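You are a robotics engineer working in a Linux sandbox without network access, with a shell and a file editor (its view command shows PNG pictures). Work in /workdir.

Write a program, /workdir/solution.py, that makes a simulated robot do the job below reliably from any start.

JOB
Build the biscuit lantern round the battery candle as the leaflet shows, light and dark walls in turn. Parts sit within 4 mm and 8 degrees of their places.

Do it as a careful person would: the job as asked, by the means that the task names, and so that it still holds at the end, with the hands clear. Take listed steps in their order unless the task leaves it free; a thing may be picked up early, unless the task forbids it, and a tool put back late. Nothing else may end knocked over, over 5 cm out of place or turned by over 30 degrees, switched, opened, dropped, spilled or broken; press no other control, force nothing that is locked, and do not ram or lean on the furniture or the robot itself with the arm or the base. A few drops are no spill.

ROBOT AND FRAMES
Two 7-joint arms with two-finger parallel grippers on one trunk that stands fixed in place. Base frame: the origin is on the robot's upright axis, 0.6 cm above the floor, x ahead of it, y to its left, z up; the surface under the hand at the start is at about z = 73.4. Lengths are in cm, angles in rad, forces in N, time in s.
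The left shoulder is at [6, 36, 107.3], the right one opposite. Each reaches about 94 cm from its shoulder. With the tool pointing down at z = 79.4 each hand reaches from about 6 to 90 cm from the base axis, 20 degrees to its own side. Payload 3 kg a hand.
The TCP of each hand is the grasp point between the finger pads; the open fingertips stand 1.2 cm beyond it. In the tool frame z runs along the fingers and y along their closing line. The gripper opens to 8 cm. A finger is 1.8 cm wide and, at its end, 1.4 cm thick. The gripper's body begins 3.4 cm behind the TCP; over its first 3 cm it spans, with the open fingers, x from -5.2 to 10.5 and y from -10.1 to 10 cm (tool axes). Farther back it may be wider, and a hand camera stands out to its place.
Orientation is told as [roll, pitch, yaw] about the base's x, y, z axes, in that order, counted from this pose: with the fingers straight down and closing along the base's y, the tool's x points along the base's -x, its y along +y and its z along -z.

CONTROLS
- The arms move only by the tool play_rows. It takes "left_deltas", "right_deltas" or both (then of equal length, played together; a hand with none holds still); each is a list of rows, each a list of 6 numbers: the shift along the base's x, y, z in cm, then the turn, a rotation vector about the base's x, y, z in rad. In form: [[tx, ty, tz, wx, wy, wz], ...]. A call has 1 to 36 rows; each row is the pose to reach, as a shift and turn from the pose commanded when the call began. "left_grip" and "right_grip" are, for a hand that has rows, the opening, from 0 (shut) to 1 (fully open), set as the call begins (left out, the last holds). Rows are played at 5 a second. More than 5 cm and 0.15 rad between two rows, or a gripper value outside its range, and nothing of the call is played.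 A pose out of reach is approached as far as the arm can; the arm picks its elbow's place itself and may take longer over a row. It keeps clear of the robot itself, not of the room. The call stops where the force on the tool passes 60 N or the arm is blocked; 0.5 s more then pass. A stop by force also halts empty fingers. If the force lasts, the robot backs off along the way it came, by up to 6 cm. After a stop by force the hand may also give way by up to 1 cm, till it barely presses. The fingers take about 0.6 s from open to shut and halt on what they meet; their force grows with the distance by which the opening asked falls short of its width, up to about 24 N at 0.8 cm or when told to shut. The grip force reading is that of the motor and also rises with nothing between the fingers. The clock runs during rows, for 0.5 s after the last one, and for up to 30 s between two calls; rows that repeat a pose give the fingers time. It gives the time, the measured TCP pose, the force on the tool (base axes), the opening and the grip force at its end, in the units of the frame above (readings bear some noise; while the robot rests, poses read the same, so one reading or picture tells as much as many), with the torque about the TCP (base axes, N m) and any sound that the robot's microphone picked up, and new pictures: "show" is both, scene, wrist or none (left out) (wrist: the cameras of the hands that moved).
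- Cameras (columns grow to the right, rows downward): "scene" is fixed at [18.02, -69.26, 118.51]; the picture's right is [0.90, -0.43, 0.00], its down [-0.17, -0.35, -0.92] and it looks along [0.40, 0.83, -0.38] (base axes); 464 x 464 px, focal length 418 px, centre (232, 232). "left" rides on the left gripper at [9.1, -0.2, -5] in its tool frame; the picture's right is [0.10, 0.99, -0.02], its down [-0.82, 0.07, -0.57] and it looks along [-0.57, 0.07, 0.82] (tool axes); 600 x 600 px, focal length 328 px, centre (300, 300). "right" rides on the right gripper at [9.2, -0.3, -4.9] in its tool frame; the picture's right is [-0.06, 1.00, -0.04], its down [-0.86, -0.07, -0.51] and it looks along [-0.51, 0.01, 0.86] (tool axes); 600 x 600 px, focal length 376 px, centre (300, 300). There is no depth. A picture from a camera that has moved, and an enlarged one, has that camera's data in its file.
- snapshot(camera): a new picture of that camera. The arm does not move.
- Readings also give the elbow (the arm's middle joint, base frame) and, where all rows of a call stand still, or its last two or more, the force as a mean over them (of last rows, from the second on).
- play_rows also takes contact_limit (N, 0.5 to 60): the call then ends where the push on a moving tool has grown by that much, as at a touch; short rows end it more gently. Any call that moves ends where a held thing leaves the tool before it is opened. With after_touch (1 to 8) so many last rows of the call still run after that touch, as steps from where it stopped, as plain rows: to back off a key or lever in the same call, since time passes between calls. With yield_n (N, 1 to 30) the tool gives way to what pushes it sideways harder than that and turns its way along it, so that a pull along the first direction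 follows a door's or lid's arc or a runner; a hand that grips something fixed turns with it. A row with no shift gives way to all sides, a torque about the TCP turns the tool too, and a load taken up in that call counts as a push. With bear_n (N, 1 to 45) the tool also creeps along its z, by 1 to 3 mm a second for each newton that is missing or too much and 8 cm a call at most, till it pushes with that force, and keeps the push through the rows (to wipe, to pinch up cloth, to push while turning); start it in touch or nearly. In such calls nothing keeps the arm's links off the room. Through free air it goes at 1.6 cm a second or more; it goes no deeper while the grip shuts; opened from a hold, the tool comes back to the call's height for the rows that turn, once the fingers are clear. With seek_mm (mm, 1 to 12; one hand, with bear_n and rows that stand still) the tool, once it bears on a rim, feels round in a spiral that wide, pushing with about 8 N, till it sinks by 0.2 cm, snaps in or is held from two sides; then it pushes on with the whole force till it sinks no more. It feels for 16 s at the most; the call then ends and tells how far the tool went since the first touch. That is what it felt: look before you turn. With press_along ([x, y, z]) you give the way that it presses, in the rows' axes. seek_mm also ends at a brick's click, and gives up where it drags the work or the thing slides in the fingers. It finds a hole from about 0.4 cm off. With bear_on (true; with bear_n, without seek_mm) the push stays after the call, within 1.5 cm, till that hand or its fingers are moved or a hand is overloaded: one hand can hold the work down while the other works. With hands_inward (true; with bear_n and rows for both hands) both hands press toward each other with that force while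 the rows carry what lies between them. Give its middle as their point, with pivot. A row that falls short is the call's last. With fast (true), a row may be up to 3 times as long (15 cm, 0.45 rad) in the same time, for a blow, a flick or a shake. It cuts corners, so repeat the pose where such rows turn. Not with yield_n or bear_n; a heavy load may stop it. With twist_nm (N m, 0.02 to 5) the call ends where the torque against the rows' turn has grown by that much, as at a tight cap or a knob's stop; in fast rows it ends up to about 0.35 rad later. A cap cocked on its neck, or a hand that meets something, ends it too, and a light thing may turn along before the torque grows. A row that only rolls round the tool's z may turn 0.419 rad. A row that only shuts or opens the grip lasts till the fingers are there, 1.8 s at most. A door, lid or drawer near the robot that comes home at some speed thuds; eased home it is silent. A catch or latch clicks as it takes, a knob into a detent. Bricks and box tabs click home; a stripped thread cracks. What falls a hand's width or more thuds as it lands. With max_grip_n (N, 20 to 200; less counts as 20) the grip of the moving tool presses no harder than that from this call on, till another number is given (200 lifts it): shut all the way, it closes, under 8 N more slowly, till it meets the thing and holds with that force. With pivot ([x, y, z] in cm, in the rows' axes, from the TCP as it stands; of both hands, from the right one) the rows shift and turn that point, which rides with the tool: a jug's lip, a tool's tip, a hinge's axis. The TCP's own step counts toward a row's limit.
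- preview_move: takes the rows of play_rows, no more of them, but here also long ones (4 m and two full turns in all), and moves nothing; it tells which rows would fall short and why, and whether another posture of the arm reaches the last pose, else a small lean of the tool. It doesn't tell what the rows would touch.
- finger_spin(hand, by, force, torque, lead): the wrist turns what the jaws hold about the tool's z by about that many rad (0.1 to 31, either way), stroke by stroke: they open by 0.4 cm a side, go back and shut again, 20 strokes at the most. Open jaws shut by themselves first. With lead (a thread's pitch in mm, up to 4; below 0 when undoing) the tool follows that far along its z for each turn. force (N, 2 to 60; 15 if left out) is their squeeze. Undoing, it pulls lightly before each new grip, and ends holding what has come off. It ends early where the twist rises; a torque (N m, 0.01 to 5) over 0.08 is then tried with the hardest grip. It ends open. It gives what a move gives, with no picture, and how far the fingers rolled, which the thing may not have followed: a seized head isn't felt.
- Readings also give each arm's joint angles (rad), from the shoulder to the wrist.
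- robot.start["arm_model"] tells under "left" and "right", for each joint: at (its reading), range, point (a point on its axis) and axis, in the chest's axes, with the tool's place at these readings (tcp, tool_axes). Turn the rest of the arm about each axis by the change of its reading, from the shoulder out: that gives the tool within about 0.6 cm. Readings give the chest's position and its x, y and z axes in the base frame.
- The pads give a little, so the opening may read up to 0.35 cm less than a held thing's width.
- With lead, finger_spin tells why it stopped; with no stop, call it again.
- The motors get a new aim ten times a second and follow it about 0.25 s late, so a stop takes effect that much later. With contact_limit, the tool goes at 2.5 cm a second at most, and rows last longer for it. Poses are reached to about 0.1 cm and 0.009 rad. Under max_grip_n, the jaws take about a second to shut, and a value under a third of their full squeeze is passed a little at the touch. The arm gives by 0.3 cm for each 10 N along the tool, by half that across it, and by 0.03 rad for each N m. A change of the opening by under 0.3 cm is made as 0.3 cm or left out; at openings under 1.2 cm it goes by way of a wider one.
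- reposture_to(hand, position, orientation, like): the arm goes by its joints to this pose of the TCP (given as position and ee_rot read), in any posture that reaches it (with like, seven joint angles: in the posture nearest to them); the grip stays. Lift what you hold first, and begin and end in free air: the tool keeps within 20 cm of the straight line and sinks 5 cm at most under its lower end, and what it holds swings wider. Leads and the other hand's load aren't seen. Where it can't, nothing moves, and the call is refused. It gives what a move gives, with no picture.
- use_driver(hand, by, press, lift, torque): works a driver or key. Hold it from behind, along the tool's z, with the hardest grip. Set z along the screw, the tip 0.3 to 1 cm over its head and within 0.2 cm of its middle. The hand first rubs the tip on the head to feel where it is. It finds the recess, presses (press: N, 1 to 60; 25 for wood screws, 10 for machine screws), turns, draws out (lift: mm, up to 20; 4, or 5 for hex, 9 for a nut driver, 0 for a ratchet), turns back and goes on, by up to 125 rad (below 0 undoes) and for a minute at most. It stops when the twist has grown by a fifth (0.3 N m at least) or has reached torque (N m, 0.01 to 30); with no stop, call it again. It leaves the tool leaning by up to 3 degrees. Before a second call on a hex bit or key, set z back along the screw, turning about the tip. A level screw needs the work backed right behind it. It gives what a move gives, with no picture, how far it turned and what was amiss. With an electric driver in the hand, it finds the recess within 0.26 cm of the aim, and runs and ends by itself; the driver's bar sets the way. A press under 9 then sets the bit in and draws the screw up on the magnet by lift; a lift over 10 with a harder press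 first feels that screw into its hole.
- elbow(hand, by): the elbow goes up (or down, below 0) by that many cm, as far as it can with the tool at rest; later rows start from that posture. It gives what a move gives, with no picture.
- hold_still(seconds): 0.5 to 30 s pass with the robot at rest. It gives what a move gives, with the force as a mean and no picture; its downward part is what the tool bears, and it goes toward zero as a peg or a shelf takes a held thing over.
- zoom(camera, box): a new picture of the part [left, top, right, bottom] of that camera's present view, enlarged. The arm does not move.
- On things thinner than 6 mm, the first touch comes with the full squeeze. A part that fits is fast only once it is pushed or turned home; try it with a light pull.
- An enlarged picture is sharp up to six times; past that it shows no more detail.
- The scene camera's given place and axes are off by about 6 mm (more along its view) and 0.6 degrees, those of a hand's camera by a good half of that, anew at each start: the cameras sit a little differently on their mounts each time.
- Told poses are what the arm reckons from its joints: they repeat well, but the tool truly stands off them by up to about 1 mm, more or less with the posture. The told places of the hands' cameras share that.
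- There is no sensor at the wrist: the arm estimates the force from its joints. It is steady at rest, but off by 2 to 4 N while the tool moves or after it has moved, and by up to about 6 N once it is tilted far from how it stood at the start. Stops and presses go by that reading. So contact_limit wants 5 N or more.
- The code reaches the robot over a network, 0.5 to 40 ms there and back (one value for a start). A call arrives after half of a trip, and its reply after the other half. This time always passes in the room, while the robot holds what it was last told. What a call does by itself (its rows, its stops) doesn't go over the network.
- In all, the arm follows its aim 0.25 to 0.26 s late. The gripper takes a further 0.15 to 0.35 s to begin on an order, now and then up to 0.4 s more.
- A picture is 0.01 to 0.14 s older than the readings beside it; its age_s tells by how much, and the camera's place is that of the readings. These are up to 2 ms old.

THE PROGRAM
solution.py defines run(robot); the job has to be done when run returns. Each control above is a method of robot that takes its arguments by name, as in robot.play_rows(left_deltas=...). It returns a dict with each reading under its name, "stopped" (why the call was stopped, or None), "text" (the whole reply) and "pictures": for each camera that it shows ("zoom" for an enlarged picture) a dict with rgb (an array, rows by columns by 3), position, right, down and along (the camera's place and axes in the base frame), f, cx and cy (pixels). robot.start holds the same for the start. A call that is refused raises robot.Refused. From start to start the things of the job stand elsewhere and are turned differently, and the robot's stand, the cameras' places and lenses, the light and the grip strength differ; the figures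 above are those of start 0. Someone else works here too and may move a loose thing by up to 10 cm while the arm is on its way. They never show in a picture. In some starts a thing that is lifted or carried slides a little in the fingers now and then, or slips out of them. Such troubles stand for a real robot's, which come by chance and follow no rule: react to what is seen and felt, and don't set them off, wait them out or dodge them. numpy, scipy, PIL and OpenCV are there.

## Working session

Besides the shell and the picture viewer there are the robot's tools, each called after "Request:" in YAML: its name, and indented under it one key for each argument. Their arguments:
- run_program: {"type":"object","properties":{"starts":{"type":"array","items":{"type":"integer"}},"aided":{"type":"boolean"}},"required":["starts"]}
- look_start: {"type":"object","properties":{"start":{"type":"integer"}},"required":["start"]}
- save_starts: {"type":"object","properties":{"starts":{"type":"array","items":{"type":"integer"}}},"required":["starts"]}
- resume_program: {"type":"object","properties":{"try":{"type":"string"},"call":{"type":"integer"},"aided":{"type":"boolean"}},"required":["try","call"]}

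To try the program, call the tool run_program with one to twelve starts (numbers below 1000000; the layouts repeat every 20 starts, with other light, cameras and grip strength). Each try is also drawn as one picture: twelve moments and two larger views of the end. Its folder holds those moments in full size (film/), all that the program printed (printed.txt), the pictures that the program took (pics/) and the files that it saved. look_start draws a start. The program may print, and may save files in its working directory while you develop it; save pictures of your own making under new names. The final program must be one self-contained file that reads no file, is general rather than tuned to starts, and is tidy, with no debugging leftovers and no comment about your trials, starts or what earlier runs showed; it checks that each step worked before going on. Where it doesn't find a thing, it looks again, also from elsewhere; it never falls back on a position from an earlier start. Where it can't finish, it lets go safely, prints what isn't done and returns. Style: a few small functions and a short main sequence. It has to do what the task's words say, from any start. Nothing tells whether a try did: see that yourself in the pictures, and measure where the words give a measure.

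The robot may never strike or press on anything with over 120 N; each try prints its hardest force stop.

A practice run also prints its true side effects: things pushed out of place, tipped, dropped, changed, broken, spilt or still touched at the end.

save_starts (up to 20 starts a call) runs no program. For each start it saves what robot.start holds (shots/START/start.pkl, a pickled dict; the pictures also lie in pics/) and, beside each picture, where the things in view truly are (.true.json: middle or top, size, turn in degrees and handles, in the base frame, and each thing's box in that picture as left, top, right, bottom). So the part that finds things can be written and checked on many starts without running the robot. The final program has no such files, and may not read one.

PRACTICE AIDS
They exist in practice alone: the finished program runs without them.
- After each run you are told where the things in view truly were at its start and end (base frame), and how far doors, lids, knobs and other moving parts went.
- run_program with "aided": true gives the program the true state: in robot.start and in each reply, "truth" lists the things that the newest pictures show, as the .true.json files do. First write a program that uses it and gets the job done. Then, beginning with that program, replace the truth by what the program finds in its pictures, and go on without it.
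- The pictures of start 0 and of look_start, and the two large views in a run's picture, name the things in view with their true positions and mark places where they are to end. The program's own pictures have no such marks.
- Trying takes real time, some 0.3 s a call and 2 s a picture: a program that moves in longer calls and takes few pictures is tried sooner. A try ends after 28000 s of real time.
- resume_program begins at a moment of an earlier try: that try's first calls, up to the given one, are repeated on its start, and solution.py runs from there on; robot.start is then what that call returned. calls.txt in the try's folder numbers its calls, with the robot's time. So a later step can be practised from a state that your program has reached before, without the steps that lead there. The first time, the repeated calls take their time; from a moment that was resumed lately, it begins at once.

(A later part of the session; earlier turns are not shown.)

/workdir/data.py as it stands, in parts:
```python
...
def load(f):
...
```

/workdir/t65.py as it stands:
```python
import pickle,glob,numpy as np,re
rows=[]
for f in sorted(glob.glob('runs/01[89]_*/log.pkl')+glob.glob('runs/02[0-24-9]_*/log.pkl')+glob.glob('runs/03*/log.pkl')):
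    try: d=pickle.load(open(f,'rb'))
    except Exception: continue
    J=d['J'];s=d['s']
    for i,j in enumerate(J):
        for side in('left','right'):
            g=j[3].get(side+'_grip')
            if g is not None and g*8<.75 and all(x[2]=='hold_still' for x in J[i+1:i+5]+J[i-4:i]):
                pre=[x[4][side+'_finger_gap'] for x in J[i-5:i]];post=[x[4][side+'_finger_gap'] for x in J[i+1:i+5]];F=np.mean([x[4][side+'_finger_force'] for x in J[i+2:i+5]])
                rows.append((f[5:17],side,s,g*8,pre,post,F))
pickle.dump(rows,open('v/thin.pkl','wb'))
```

Request:
run_program:
  starts: [850,851,852,853,854,855,856,857,858,859]

```text
start 850: the program ran to its end; ended at 1102 s after 717 calls; force stops 0; side effects: none; picture: runs/028_start850/film.png
truly, at the start (base frame, cm): battery candle middle [59.7, 21.4, 77.4], turned -102.0 degrees; star wall middle [79.0, 17.0, 79.9], turned 89.0 degrees; arch wall middle [69.4, 27.3, 79.9], turned 70.0 degrees; star wall middle [62.8, 24.5, 79.9], turned -88.0 degrees; arch wall middle [64.1, 17.3, 79.9], turned 89.0 degrees; star wall middle [79.2, 25.2, 79.9], turned 89.0 degrees; arch wall middle [71.5, 17.2, 79.9], turned -91.0 degrees; lantern roof middle [83.1, -21.1, 78.9], turned -142.0 degrees; large ring biscuit middle [66.9, -16.3, 76.4], turned 8.0 degrees; small ring biscuit middle [64.4, -25.9, 76.4], turned -145.0 degrees; meringue dome middle [54.1, -9.9, 76.3], turned -66.0 degrees; crescent topper middle [60.0, -20.8, 78.6], turned -73.0 degrees; cookie pack middle [61.9, -35.3, 78.9], turned -41.0 degrees; folded teal t-shirt middle [74.1, 51.1, 77.6], turned -90.0 degrees; folded teal t-shirt middle [74.7, 50.4, 75.6], turned -92.0 degrees; lantern base middle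 [73.6, 2.0, 77.2], turned -91.0 degrees
truly, at the end (base frame, cm): battery candle middle [73.6, 2.0, 79.2], turned 4.0 degrees; star wall middle [75.7, -2.0, 81.7], turned -152.0 degrees; arch wall middle [71.3, -1.9, 81.7], turned -32.0 degrees; star wall middle [76.0, 5.8, 81.7], turned -31.0 degrees; arch wall middle [71.5, 5.9, 81.7], turned -152.0 degrees; star wall middle [69.2, 2.1, 81.7], turned 88.0 degrees; arch wall middle [78.1, 1.9, 81.7], turned -91.0 degrees; lantern roof middle [73.6, 1.9, 88.2], turned -152.0 degrees; large ring biscuit middle [73.6, 1.9, 87.0], turned 55.0 degrees; small ring biscuit middle [73.5, 1.8, 88.2], turned -28.0 degrees; meringue dome middle [73.5, 1.9, 89.9], turned 43.0 degrees; crescent topper middle [73.6, 1.9, 91.9], turned 89.0 degrees; cookie pack middle [56.3, -45.2, 76.5], turned -107.0 degrees; cookie pack middle [61.9, -35.3, 78.9], turned -41.0 degrees; brown carton left bottom flap middle [58.1, -61.2, 75.7], turned to 0.0 degrees (shut 90.0, open 0.0); brown carton front bottom flap middle [57.6, -64.7, 75.1], turned to 0.0 degrees (shut 90.0, open 0.0)
truly, parts that move: brown carton left bottom flap turns from 90 (shut) to 0 (open) degrees: 0 at the start, 0 to 0 on the way, 0 at the end; brown carton front bottom flap turns from 90 (shut) to 0 (open) degrees: 0 at the start, 0 to 0 on the way, 0 at the end
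Trouble: the star wall does not sit right
Trouble: injected
The lantern is built.

start 851: the program ran to its end; ended at 1014 s after 682 calls; force stops 0; side effects: none; picture: runs/028_start851/film.png
truly, at the start (base frame, cm): battery candle middle [58.4, -4.1, 76.2], turned -47.0 degrees; star wall middle [76.6, 21.0, 78.6], turned 85.0 degrees; arch wall middle [69.2, 21.6, 78.6], turned 85.0 degrees; star wall middle [66.5, 15.5, 78.6], turned -103.0 degrees; arch wall middle [59.2, 22.7, 78.6], turned 101.0 degrees; star wall middle [63.0, 12.3, 78.6], turned 95.0 degrees; arch wall middle [74.2, 12.6, 78.6], turned 81.0 degrees; lantern roof middle [73.5, -30.2, 77.6], turned -12.0 degrees; large ring biscuit middle [49.3, -3.3, 74.7], turned -99.0 degrees; small ring biscuit middle [57.0, 1.0, 75.1], turned 41.0 degrees; meringue dome middle [80.0, 20.1, 75.6], turned -69.0 degrees; crescent topper middle [55.0, -24.6, 77.4], turned -170.0 degrees; lantern base middle [69.5, -1.8, 75.9], turned -95.0 degrees; wooden parts board middle [67.6, -1.6, 74.6], turned -95.0 degrees; folded teal t-shirt middle [73.4, 47.2, 76.4], turned -94.0 degrees; folded teal t-shirt middle [74.0, 46.4, 74.3], turned -96.0 degrees
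truly, at the end (base frame, cm): battery candle middle [69.5, -1.8, 77.9], turned -61.0 degrees; star wall middle [72.0, 1.8, 80.4], turned 145.0 degrees; arch wall middle [67.6, 2.2, 80.4], turned -155.0 degrees; star wall middle [71.4, -5.9, 80.4], turned 25.0 degrees; arch wall middle [67.0, -5.5, 80.4], turned 145.0 degrees; star wall middle [65.0, -1.5, 80.4], turned 85.0 degrees; arch wall middle [74.0, -2.2, 80.4], turned 86.0 degrees; lantern roof middle [69.5, -1.8, 86.9], turned 85.0 degrees; large ring biscuit middle [69.5, -1.8, 85.7], turned -65.0 degrees; small ring biscuit middle [69.5, -1.8, 87.0], turned 44.0 degrees; meringue dome middle [69.5, -1.8, 88.6], turned -54.0 degrees; crescent topper middle [69.5, -1.8, 90.6], turned -94.0 degrees; cookie pack middle [48.7, -49.3, 75.2], turned -135.0 degrees; cookie pack middle [58.6, -43.1, 75.2], turned -91.0 degrees; brown carton left bottom flap middle [49.6, -63.7, 74.5], turned to 0.0 degrees (shut 90.0, open 0.0); cookie pack middle [66.1, -52.2, 76.0], turned -126.0 degrees
truly, parts that move: brown carton left bottom flap turns from 90 (shut) to 0 (open) degrees: 0 at the start, 0 to 0 on the way, 0 at the end
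Trouble: the small ring has moved
The lantern is built.

start 852: the program ran to its end; ended at 1234 s after 798 calls; force stops 0; side effects: none; picture: runs/028_start852/film.png
truly, at the start (base frame, cm): battery candle middle [52.8, 1.5, 77.7], turned 114.0 degrees; star wall middle [61.3, 34.2, 80.3], turned -82.0 degrees; arch wall middle [51.8, 35.5, 80.3], turned -87.0 degrees; star wall middle [58.2, 27.1, 80.3], turned -81.0 degrees; arch wall middle [52.2, 26.8, 80.3], turned 93.0 degrees; star wall middle [66.2, 36.8, 80.3], turned 93.0 degrees; arch wall middle [68.2, 27.6, 80.3], turned 93.0 degrees; lantern roof middle [75.2, -14.0, 79.2], turned -12.0 degrees; large ring biscuit middle [60.5, -18.6, 76.6], turned 61.0 degrees; small ring biscuit middle [57.7, -6.8, 76.6], turned -18.0 degrees; meringue dome middle [48.2, -4.9, 77.0], turned -109.0 degrees; crescent topper middle [49.7, -17.5, 79.0], turned 16.0 degrees; cookie pack middle [56.4, -26.9, 79.1], turned -101.0 degrees; cookie pack middle [73.0, -26.9, 76.6], turned -98.0 degrees; cookie pack middle [63.7, -36.0, 76.6], turned -86.0 degrees; washing-up liquid middle [88.9, -30.0, 86.0], turned -167.0 degrees
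truly, at the end (base frame, cm): battery candle middle [63.5, 11.2, 79.6], turned 67.0 degrees; star wall middle [66.1, 7.2, 82.2], turned 32.0 degrees; arch wall middle [61.3, 6.9, 82.2], turned -27.0 degrees; star wall middle [58.7, 10.9, 82.2], turned -87.0 degrees; arch wall middle [68.3, 11.4, 82.2], turned 93.0 degrees; star wall middle [65.7, 15.5, 82.2], turned 153.0 degrees; arch wall middle [60.9, 15.2, 82.2], turned -147.0 degrees; lantern roof middle [63.4, 11.1, 89.2], turned 93.0 degrees; large ring biscuit middle [63.5, 11.1, 88.0], turned 2.0 degrees; small ring biscuit middle [63.5, 11.2, 89.3], turned -15.0 degrees; meringue dome middle [63.4, 11.2, 91.0], turned -141.0 degrees; crescent topper middle [63.5, 11.2, 93.1], turned 90.0 degrees; cookie pack middle [50.9, -39.8, 76.6], turned -84.0 degrees; brown carton left bottom flap middle [47.4, -54.5, 75.8], turned to 0.0 degrees (shut 90.0, open 0.0); brown carton front bottom flap middle [47.5, -58.1, 75.1], turned to 0.0 degrees (shut 90.0, open 0.0); brown carton left wall middle [55.8, -53.4, 75.8], turned to 2.0 degrees (shut 90.0, open 0.0)
truly, parts that move: brown carton left wall turns from 90 (shut) to 0 (open) degrees: 2 at the start, 2 to 2 on the way, 2 at the end; brown carton left bottom flap turns from 90 (shut) to 0 (open) degrees: 0 at the start, 0 to 0 on the way, 0 at the end; brown carton front bottom flap turns from 90 (shut) to 0 (open) degrees: 0 at the start, 0 to 0 on the way, 0 at the end
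Trouble: the candle has moved
Trouble: injected
The lantern is built.

start 853: the program ran to its end; ended at 907 s after 611 calls; force stops 0; side effects: none; picture: runs/028_start853/film.png
truly, at the start (base frame, cm): 
truly, at the end (base frame, cm): battery candle middle [71.8, 4.8, 77.9], turned -6.0 degrees; star wall middle [67.0, 4.6, 80.5], turned -89.0 degrees; arch wall middle [69.3, 8.8, 80.5], turned -148.0 degrees; star wall middle [74.2, 0.8, 80.5], turned 32.0 degrees; arch wall middle [76.9, 4.9, 80.5], turned 92.0 degrees; star wall middle [74.0, 9.0, 80.5], turned 152.0 degrees; arch wall middle [69.5, 0.7, 80.5], turned 152.0 degrees; lantern roof middle [71.7, 4.8, 87.5], turned -88.0 degrees; large ring biscuit middle [71.8, 4.8, 86.2], turned -10.0 degrees; small ring biscuit middle [71.7, 4.9, 87.5], turned 153.0 degrees; meringue dome middle [71.7, 4.8, 89.2], turned 73.0 degrees; crescent topper middle [71.7, 4.8, 91.3], turned -88.0 degrees; cookie pack middle [57.7, -42.1, 75.0], turned -110.0 degrees; cookie pack middle [63.3, -34.0, 75.0], turned -110.0 degrees; brown carton left bottom flap middle [59.6, -59.1, 74.2], turned to 0.0 degrees (shut 90.0, open 0.0); brown carton front bottom flap middle [59.3, -62.6, 73.5], turned to 0.0 degrees (shut 90.0, open 0.0)
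truly, parts that move: brown carton left bottom flap turns from 90 (shut) to 0 (open) degrees: 0 at the start, 0 to 0 on the way, 0 at the end; brown carton front bottom flap turns from 90 (shut) to 0 (open) degrees: 0 at the start, 0 to 0 on the way, 0 at the end
The lantern is built.

start 854: the program ran to its end; ended at 987 s after 690 calls; force stops 0; side effects: none; picture: runs/028_start854/film.png
truly, at the start (base frame, cm): battery candle middle [48.5, 19.1, 74.7], turned 68.0 degrees; star wall middle [56.6, 27.0, 78.2], turned 92.0 degrees; arch wall middle [66.1, 37.3, 78.2], turned 84.0 degrees; star wall middle [72.7, 30.3, 78.2], turned 97.0 degrees; arch wall middle [55.4, 36.8, 78.2], turned 98.0 degrees; star wall middle [69.4, 37.3, 78.2], turned 114.0 degrees; arch wall middle [65.4, 29.5, 78.2], turned 97.0 degrees; lantern roof middle [80.0, -5.9, 77.2], turned -47.0 degrees; large ring biscuit middle [59.9, 1.7, 74.8], turned 92.0 degrees; small ring biscuit middle [56.0, 11.2, 74.8], turned -139.0 degrees; meringue dome middle [49.8, 11.7, 74.1], turned -64.0 degrees; crescent topper middle [57.2, -12.8, 77.0], turned -139.0 degrees; lantern base middle [69.4, 14.8, 75.6], turned -83.0 degrees; wooden parts board middle [67.5, 14.6, 74.3], turned -83.0 degrees; cookie pack middle [64.0, -24.8, 75.9], turned 35.0 degrees; folded teal t-shirt middle [63.4, 63.5, 76.0], turned -82.0 degrees
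truly, at the end (base frame, cm): battery candle middle [69.3, 14.8, 77.5], turned 24.0 degrees; star wall middle [72.0, 11.2, 80.0], turned -144.0 degrees; arch wall middle [67.6, 10.7, 80.0], turned -24.0 degrees; star wall middle [71.1, 18.9, 80.0], turned 156.0 degrees; arch wall middle [66.7, 18.4, 80.0], turned -144.0 degrees; star wall middle [65.0, 14.3, 80.0], turned 96.0 degrees; arch wall middle [73.8, 15.4, 80.0], turned 96.0 degrees; lantern roof middle [69.4, 14.9, 86.5], turned 36.0 degrees; large ring biscuit middle [69.4, 14.9, 85.3], turned 65.0 degrees; small ring biscuit middle [69.4, 14.8, 86.5], turned -124.0 degrees; meringue dome middle [69.4, 14.8, 88.1], turned -64.0 degrees; crescent topper middle [69.5, 14.8, 90.1], turned -82.0 degrees; cookie pack middle [58.7, -35.7, 77.5], turned -70.0 degrees; brown carton left bottom flap middle [57.1, -52.8, 74.1], turned to 0.0 degrees (shut 90.0, open 0.0); brown carton front bottom flap middle [58.0, -56.2, 73.4], turned to 0.0 degrees (shut 90.0, open 0.0); brown carton left wall middle [65.0, -49.7, 74.1], turned to 2.0 degrees (shut 90.0, open 0.0)
truly, parts that move: brown carton left bottom flap turns from 90 (shut) to 0 (open) degrees: 0 at the start, 0 to 0 on the way, 0 at the end; brown carton front bottom flap turns from 90 (shut) to 0 (open) degrees: 0 at the start, 0 to 0 on the way, 0 at the end; brown carton left wall turns from 90 (shut) to 0 (open) degrees: 2 at the start, 2 to 2 on the way, 2 at the end
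The lantern is built.

start 855: the program ran to its end; ended at 1268 s after 858 calls; force stops 0; side effects: none; picture: runs/028_start855/film.png
truly, at the start (base frame, cm): battery candle middle [63.7, 20.0, 76.2], turned 76.0 degrees; star wall middle [75.0, 12.5, 78.8], turned -92.0 degrees; arch wall middle [68.9, 20.6, 78.8], turned 80.0 degrees; star wall middle [65.5, 10.8, 78.8], turned 93.0 degrees; arch wall middle [59.6, 21.6, 78.8], turned 88.0 degrees; star wall middle [74.0, 21.7, 78.8], turned 89.0 degrees; arch wall middle [56.9, 14.5, 78.8], turned -82.0 degrees; lantern roof middle [74.1, -19.8, 77.8], turned -170.0 degrees; large ring biscuit middle [54.5, 2.8, 75.2], turned 9.0 degrees; small ring biscuit middle [55.4, -13.6, 75.2], turned -146.0 degrees; meringue dome middle [48.0, -20.7, 75.0], turned -165.0 degrees; crescent topper middle [53.2, -30.2, 77.5], turned -47.0 degrees; lantern base middle [69.1, -3.2, 76.0], turned -92.0 degrees; wooden parts board middle [67.1, -3.1, 74.6], turned -92.0 degrees; cookie pack middle [56.9, -40.9, 75.9], turned 47.0 degrees; cookie pack middle [69.0, -40.9, 75.1], turned -114.0 degrees
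truly, at the end (base frame, cm): 
Trouble: injected
Trouble: the grip on the crescent failed
The lantern is built.

start 856: the program ran to its end; ended at 946 s after 630 calls; force stops 0; side effects: none; picture: runs/028_start856/film.png
truly, at the start (base frame, cm): battery candle middle [68.7, -1.6, 76.6], turned -129.0 degrees; star wall middle [64.8, 25.3, 79.1], turned -109.0 degrees; arch wall middle [76.7, 36.7, 79.1], turned 88.0 degrees; star wall middle [72.3, 25.7, 79.1], turned 82.0 degrees; arch wall middle [60.7, 35.5, 79.1], turned -107.0 degrees; star wall middle [69.0, 36.4, 79.1], turned 73.0 degrees; arch wall middle [78.1, 26.9, 79.1], turned 88.0 degrees; lantern roof middle [77.4, -14.9, 78.1], turned 112.0 degrees; large ring biscuit middle [59.7, 0.9, 75.5], turned 15.0 degrees; small ring biscuit middle [63.1, -8.1, 75.5], turned -38.0 degrees; meringue dome middle [61.5, -18.6, 75.4], turned -114.0 degrees; crescent topper middle [54.2, -12.5, 77.8], turned 93.0 degrees; cookie pack middle [62.1, -27.9, 75.7], turned -96.0 degrees; cookie pack middle [55.2, -34.8, 75.7], turned -131.0 degrees; wooden parts board middle [70.3, 11.8, 75.0], turned -92.0 degrees; lantern base middle [72.2, 11.7, 76.3], turned -92.0 degrees
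truly, at the end (base frame, cm): battery candle middle [72.1, 11.6, 78.4], turned -102.0 degrees; star wall middle [74.2, 7.5, 80.9], turned -154.0 degrees; arch wall middle [70.1, 15.7, 80.9], turned 27.0 degrees; star wall middle [67.6, 11.8, 80.9], turned 86.0 degrees; arch wall middle [69.6, 7.7, 80.9], turned 146.0 degrees; star wall middle [74.7, 15.4, 80.9], turned -34.0 degrees; arch wall middle [76.7, 11.4, 80.9], turned 86.0 degrees; lantern roof middle [72.1, 11.5, 87.6], turned -153.0 degrees; large ring biscuit middle [72.1, 11.5, 86.4], turned 9.0 degrees; small ring biscuit middle [72.2, 11.5, 87.6], turned -26.0 degrees; meringue dome middle [72.1, 11.5, 89.3], turned 23.0 degrees; crescent topper middle [72.1, 11.4, 91.3], turned 86.0 degrees; cookie pack middle [55.2, -34.8, 75.7], turned -131.0 degrees; brown carton front bottom flap middle [57.0, -54.3, 74.2], turned to 0.0 degrees (shut 90.0, open 0.0); brown carton left bottom flap middle [59.6, -51.9, 74.8], turned to 0.0 degrees (shut 90.0, open 0.0); brown carton back bottom flap middle [46.9, -65.4, 75.1], turned to 0.0 degrees (shut 90.0, open 0.0)
truly, parts that move: brown carton front bottom flap turns from 90 (shut) to 0 (open) degrees: 0 at the start, 0 to 0 on the way, 0 at the end; brown carton left bottom flap turns from 90 (shut) to 0 (open) degrees: 0 at the start, 0 to 0 on the way, 0 at the end; brown carton back bottom flap turns from 90 (shut) to 0 (open) degrees: 0 at the start, 0 to 0 on the way, 0 at the end
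The lantern is built.

start 857: the program ran to its end; ended at 1581 s after 1055 calls; force stops 0; side effects: none; picture: runs/028_start857/film.png
truly, at the start (base frame, cm): battery candle middle [58.8, 11.3, 77.9], turned 25.0 degrees; star wall middle [67.2, 11.6, 80.5], turned -95.0 degrees; arch wall middle [73.9, 20.6, 80.5], turned 72.0 degrees; star wall middle [84.4, 7.9, 80.5], turned 72.0 degrees; arch wall middle [75.1, 10.8, 80.5], turned 85.0 degrees; star wall middle [82.0, 20.0, 80.5], turned 94.0 degrees; arch wall middle [69.6, 19.2, 80.5], turned -110.0 degrees; lantern roof middle [82.8, -22.5, 79.4], turned -36.0 degrees; large ring biscuit middle [87.1, -12.7, 76.8], turned -156.0 degrees; small ring biscuit middle [71.6, -24.8, 76.8], turned 12.0 degrees; meringue dome middle [71.8, 7.2, 77.2], turned -44.0 degrees; crescent topper middle [60.5, -29.2, 79.1], turned -31.0 degrees; cookie pack middle [61.0, -43.7, 76.8], turned -82.0 degrees; lantern base middle [76.1, -5.5, 77.6], turned -95.0 degrees; folded teal t-shirt middle [80.1, 43.4, 77.9], turned -94.0 degrees; wooden parts board middle [74.1, -5.3, 76.2], turned -95.0 degrees
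truly, at the end (base frame, cm): battery candle middle [76.1, -5.5, 79.8], turned 56.0 degrees; star wall middle [78.1, -9.8, 82.4], turned -154.0 degrees; arch wall middle [80.9, -5.9, 82.4], turned 85.0 degrees; star wall middle [78.8, -1.5, 82.4], turned 144.0 degrees; arch wall middle [74.1, -1.1, 82.4], turned -156.0 degrees; star wall middle [71.3, -5.1, 82.4], turned 85.0 degrees; arch wall middle [73.3, -9.4, 82.4], turned 144.0 degrees; lantern roof middle [76.0, -5.4, 89.4], turned -35.0 degrees; large ring biscuit middle [76.1, -5.3, 88.1], turned 28.0 degrees; small ring biscuit middle [76.1, -5.4, 89.4], turned 42.0 degrees; meringue dome middle [76.0, -5.4, 91.2], turned 47.0 degrees; crescent topper middle [76.0, -5.4, 93.3], turned 85.0 degrees; cookie pack middle [57.1, -52.9, 76.8], turned -92.0 degrees; cookie pack middle [61.0, -43.7, 76.8], turned -82.0 degrees; brown carton left bottom flap middle [55.8, -67.3, 76.0], turned to 0.0 degrees (shut 90.0, open 0.0); cookie pack middle [69.0, -54.0, 76.8], turned -97.0 degrees
truly, parts that move: brown carton left bottom flap turns from 90 (shut) to 0 (open) degrees: 0 at the start, 0 to 0 on the way, 0 at the end
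Trouble: the star wall does not sit right
Trouble: the arch wall does not sit right
Trouble: the arch wall does not sit right
The lantern is built.

start 858: the program ran to its end; ended at 1343 s after 882 calls; force stops 0; side effects: none; picture: runs/028_start858/film.png
truly, at the start (base frame, cm): battery candle middle [49.7, -12.8, 75.7], turned 174.0 degrees; star wall middle [72.7, 19.1, 78.9], turned 90.0 degrees; arch wall middle [66.6, 28.3, 78.9], turned 92.0 degrees; star wall middle [57.4, 18.7, 78.9], turned 97.0 degrees; arch wall middle [65.2, 21.0, 78.9], turned 100.0 degrees; star wall middle [71.7, 28.7, 78.9], turned 86.0 degrees; arch wall middle [56.4, 28.6, 78.9], turned 79.0 degrees; lantern roof middle [77.9, -16.9, 77.8], turned -39.0 degrees; large ring biscuit middle [53.8, -2.9, 75.2], turned 98.0 degrees; small ring biscuit middle [50.6, -25.3, 74.8], turned 39.0 degrees; meringue dome middle [56.1, -14.7, 75.7], turned -64.0 degrees; crescent topper middle [53.7, -22.2, 77.6], turned -30.0 degrees; cookie pack middle [58.2, -36.1, 77.6], turned -80.0 degrees; cookie pack middle [76.1, -35.4, 75.3], turned -91.0 degrees; lantern base middle [69.8, 3.8, 76.1], turned -88.0 degrees; cookie pack middle [69.5, -43.9, 77.6], turned -83.0 degrees
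truly, at the end (base frame, cm): star wall middle [72.2, -0.2, 80.8], turned 31.0 degrees; arch wall middle [67.4, 7.9, 80.8], turned -149.0 degrees; star wall middle [65.1, 3.7, 80.8], turned 91.0 degrees; arch wall middle [74.5, 4.0, 80.8], turned -88.0 degrees; star wall middle [72.0, 8.0, 80.8], turned 152.0 degrees; arch wall middle [67.6, -0.3, 80.8], turned -29.0 degrees; lantern roof middle [69.8, 4.0, 87.7], turned -28.0 degrees; large ring biscuit middle [69.8, 4.0, 86.4], turned 99.0 degrees; small ring biscuit middle [69.8, 4.1, 87.7], turned 52.0 degrees; meringue dome middle [69.8, 4.0, 89.4], turned -79.0 degrees; crescent topper middle [69.8, 3.9, 91.6], turned 92.0 degrees; cookie pack middle [54.8, -46.9, 76.1], turned 96.0 degrees; cookie pack middle [58.2, -36.1, 77.6], turned -80.0 degrees; brown carton left bottom flap middle [51.7, -63.6, 74.4], turned to 0.0 degrees (shut 90.0, open 0.0); cookie pack middle [69.5, -43.9, 77.6], turned -83.0 degrees; folded teal t-shirt middle [67.8, 52.8, 76.3], turned -87.0 degrees
truly, parts that move: brown carton left bottom flap turns from 90 (shut) to 0 (open) degrees: 0 at the start, 0 to 0 on the way, 0 at the end
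Trouble: injected
Trouble: the left arm stopped: it fell short
The lantern is built.

start 859: the program ran to its end; ended at 1003 s after 693 calls; force stops 0; side effects: none; picture: runs/028_start859/film.png
truly, at the start (base frame, cm): 
truly, at the end (base frame, cm): star wall middle [61.5, 9.2, 81.9], turned -94.0 degrees; arch wall middle [64.1, 13.1, 81.9], turned 25.0 degrees; star wall middle [68.2, 4.6, 81.9], turned -154.0 degrees; arch wall middle [63.5, 4.9, 81.9], turned 146.0 degrees; star wall middle [68.8, 12.8, 81.9], turned -34.0 degrees; arch wall middle [70.9, 8.5, 81.9], turned -94.0 degrees; lantern roof middle [66.1, 8.9, 88.8], turned -94.0 degrees; large ring biscuit middle [66.1, 9.0, 87.6], turned 86.0 degrees; small ring biscuit middle [66.1, 8.9, 88.9], turned 26.0 degrees; meringue dome middle [66.1, 8.9, 90.6], turned -72.0 degrees; crescent topper middle [66.1, 8.8, 92.7], turned 85.0 degrees; cookie pack middle [46.0, -37.1, 76.3], turned -72.0 degrees; brown carton left bottom flap middle [47.0, -53.3, 75.6], turned to 0.0 degrees (shut 90.0, open 0.0); brown carton front bottom flap middle [46.4, -56.8, 75.0], turned to 0.0 degrees (shut 90.0, open 0.0); brown carton left wall middle [55.5, -54.0, 75.6], turned to 2.0 degrees (shut 90.0, open 0.0); cookie pack middle [51.8, -28.3, 76.3], turned -113.0 degrees
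truly, parts that move: brown carton left top flap turns from 90 (shut) to 0 (open) degrees: 0 at the start, 0 to 0 on the way, 0 at the end; brown carton left wall turns from 90 (shut) to 0 (open) degrees: 2 at the start, 2 to 2 on the way, 2 at the end; brown carton left bottom flap turns from 90 (shut) to 0 (open) degrees: 0 at the start, 0 to 0 on the way, 0 at the end; brown carton front bottom flap turns from 90 (shut) to 0 (open) degrees: 0 at the start, 0 to 0 on the way, 0 at the end
The lantern is built.
```

```bash
cd /workdir; for s in 850 855 857 858; do echo == $s; grep -B5 "TROUBLE the" runs/028_start$s/log.txt | cut -c1-260; done; grep -h SQUEEZE runs/02[78]*/log.txt; python3 t65.py; python3 - <<'E'
import pickle,numpy as np
R=pickle.load(open('v/thin.pkl','rb'))
import collections
S=collections.defaultdict(list)
for r in R:
    if r[0][:3]=='028': S[r[0],round(r[2],3)].append(f"{'C' if r[3]>.6 else ''}{r[4][-1]}:{r[6]:.1f}")
for k,v in S.items(): print(*k,*v)
E
```

```text
== 850
 229.0 c140    fit#36 base q0.89 col0.65 n1 [-0.03 -0.01 0.00 | 0.0 -0.0 0.1] 
 229.0 c140    fit#37 base q0.86 col0.70 n1 [0.04 -0.01 0.02 | -0.0 -0.0 -0.1] 
 229.0 c140    fit#38 base q0.87 col0.69 n1 [-0.00 -0.00 0.00 | 0.0 -0.0 0.0] 
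 229.0 c140    fit#39 star wall q0.82 col0.56 n1 [-0.04 -0.14 0.04 | 1.7 -0.9 -0.3] 
 229.0 c140 NOT SEATED star wall [-0.03 0.00 0.04 | -1.9 -0.1 -0.3]
 229.0 c140 TROUBLE the star wall does not sit right
== 855
1050.9 c714   feel 3.7 0.1
1058.3 c721   feel 3.59 0.1
1065.9 c728   feel 3.5 0.1
1073.5 c735   feel 3.39 0.0
1073.5 c735 PINCH 3.86 3.39 0.0 False 38s
1074.7 c736 TROUBLE the grip on the crescent failed
== 857
 434.3 c290   play left {'contact_limit': 8} miss [0.02 -0.00 -0.25 | -0.1 0.0 0.0] gap 4.52 3.9 F [-1.4  1.8  4.4] 
 434.3 c292    fit#73 star wall q0.70 col0.46 n3 [-0.05 0.03 -0.04 | 0.4 -0.1 -0.0] 
 434.3 c292   slip [0.03 -0.02 0.06 | -0.3 0.2 -0.1]
 438.3 c296    fit#74 star wall q0.28 col0.45 n4 [0.40 -0.22 -0.02 | 0.7 1.7 -1.6] FAIL
 438.3 c296 NOT SEATED star wall [0.00 0.00 0.00 | 0.0 0.0 -0.0]
 438.3 c296 TROUBLE the star wall does not sit right
--
 880.0 c584   play left {'contact_limit': 8} miss [-0.02 0.04 -0.09 | 0.1 -0.2 -0.3] gap 0.59 1.1 F [ 0.1 -0.2  2.5] 
 880.0 c586    fit#152 arch wall q0.85 col0.23 n1 [0.00 -0.00 0.02 | -0.1 -0.1 0.0] 
 880.0 c586   slip [0.01 0.00 -0.02 | 0.1 -0.1 -0.0]
 883.1 c590    fit#153 arch wall q0.29 col0.05 n4 [0.07 0.05 0.02 | 0.5 0.4 -0.7] FAIL
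 883.1 c590 NOT SEATED arch wall [0.00 -0.00 0.00 | 0.0 0.0 0.0]
 883.1 c590 TROUBLE the arch wall does not sit right
--
 979.2 c647   play right {'contact_limit': 8} miss [-0.04 -0.00 0.02 | -0.1 -0.1 0.1] gap 4.52 2.2 F [-0.4  0.4 -0.1] 
 979.2 c649    fit#160 arch wall q0.75 col0.29 n1 [0.02 0.03 -0.02 | 0.0 0.0 0.2] 
 979.2 c649   slip [-0.03 -0.03 0.02 | -0.1 -0.0 -0.2]
 981.9 c653    fit#161 arch wall q0.81 col0.35 n1 [0.04 0.38 -0.05 | 0.5 -0.2 0.4] 
 981.9 c653 NOT SEATED arch wall [-0.03 -0.01 -0.38 | 0.6 0.4 0.2]
 981.9 c653 TROUBLE the arch wall does not sit right
== 858
 720.6 c468   slip [-0.04 -0.01 -0.01 | 2.5 -0.3 0.3]
 722.9 c471    fit#132 arch wall q0.69 col0.43 n3 [0.00 -0.01 0.00 | 0.9 -1.8 0.0] 
 722.9 c471   slip [-0.01 -0.02 -0.01 | -2.0 -0.2 -0.1]
 724.1 c473   play left {} miss [-0.08 0.16 -0.55 | 0.3 -0.3 0.1] gap 4.43 2.0 F [1.2 0.8 9.5] it fell short
 724.1 c473   TEXT ["left joints allow a turn about the tool's z of: [4.014, -2.967]"] [57.88  7.85 76.53  0.11 -0.17  0.   -1.01] [0.473, 0.632, 0.019, 2.068, -0.51, 0.391, -0.051]
 724.1 c473 TROUBLE the left arm stopped: it fell short
028_start850 0.932 1.66:2.0 1.55:0.7 1.66:1.6 1.55:0.6 1.66:1.6 1.55:1.1 1.15:1.2 1.66:1.8 C1.58:1.5
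028_start851 0.929 1.54:2.3 1.55:1.4 1.57:0.5 1.56:0.9 1.55:1.3 1.66:2.0 1.54:2.4 C1.6:1.8
028_start852 0.997 1.56:2.3 1.56:2.3 1.56:2.2 1.56:2.5 1.56:3.3 1.56:2.4 C1.71:3.8
028_start853 0.986 1.17:1.5 1.57:2.0 1.57:1.2 1.57:1.6 1.66:2.2 1.58:0.7 1.57:1.4 C1.62:1.1
028_start854 0.924 1.56:0.3 1.56:1.1 1.56:2.2 1.56:1.5 1.56:2.2 1.63:2.3 1.63:2.2 C1.6:2.7
028_start855 0.977 1.56:2.5 1.56:1.8 1.56:2.1 1.56:1.4 1.56:2.6 1.56:2.1 1.65:3.3 C1.61:2.9
028_start856 0.951 1.55:1.4 1.55:1.2 1.55:1.6 1.66:1.6 1.55:2.0 1.55:1.2 C1.69:2.1
028_start857 0.996 1.56:2.0 1.66:1.9 1.56:2.4 1.56:2.0 1.56:2.3 1.57:1.7 1.57:1.6 C1.6:2.3
028_start858 0.984 1.57:1.3 1.57:2.1 1.57:1.5 1.57:1.5 1.65:3.5 1.57:2.7 1.57:1.9 C1.59:2.9
028_start859 0.98 1.57:1.8 1.58:0.4 1.66:1.9 1.58:0.6 1.57:1.3 1.57:0.7 1.57:1.0 1.57:1.5 1.57:1.0 1.57:1.3 C1.71:1.7
```

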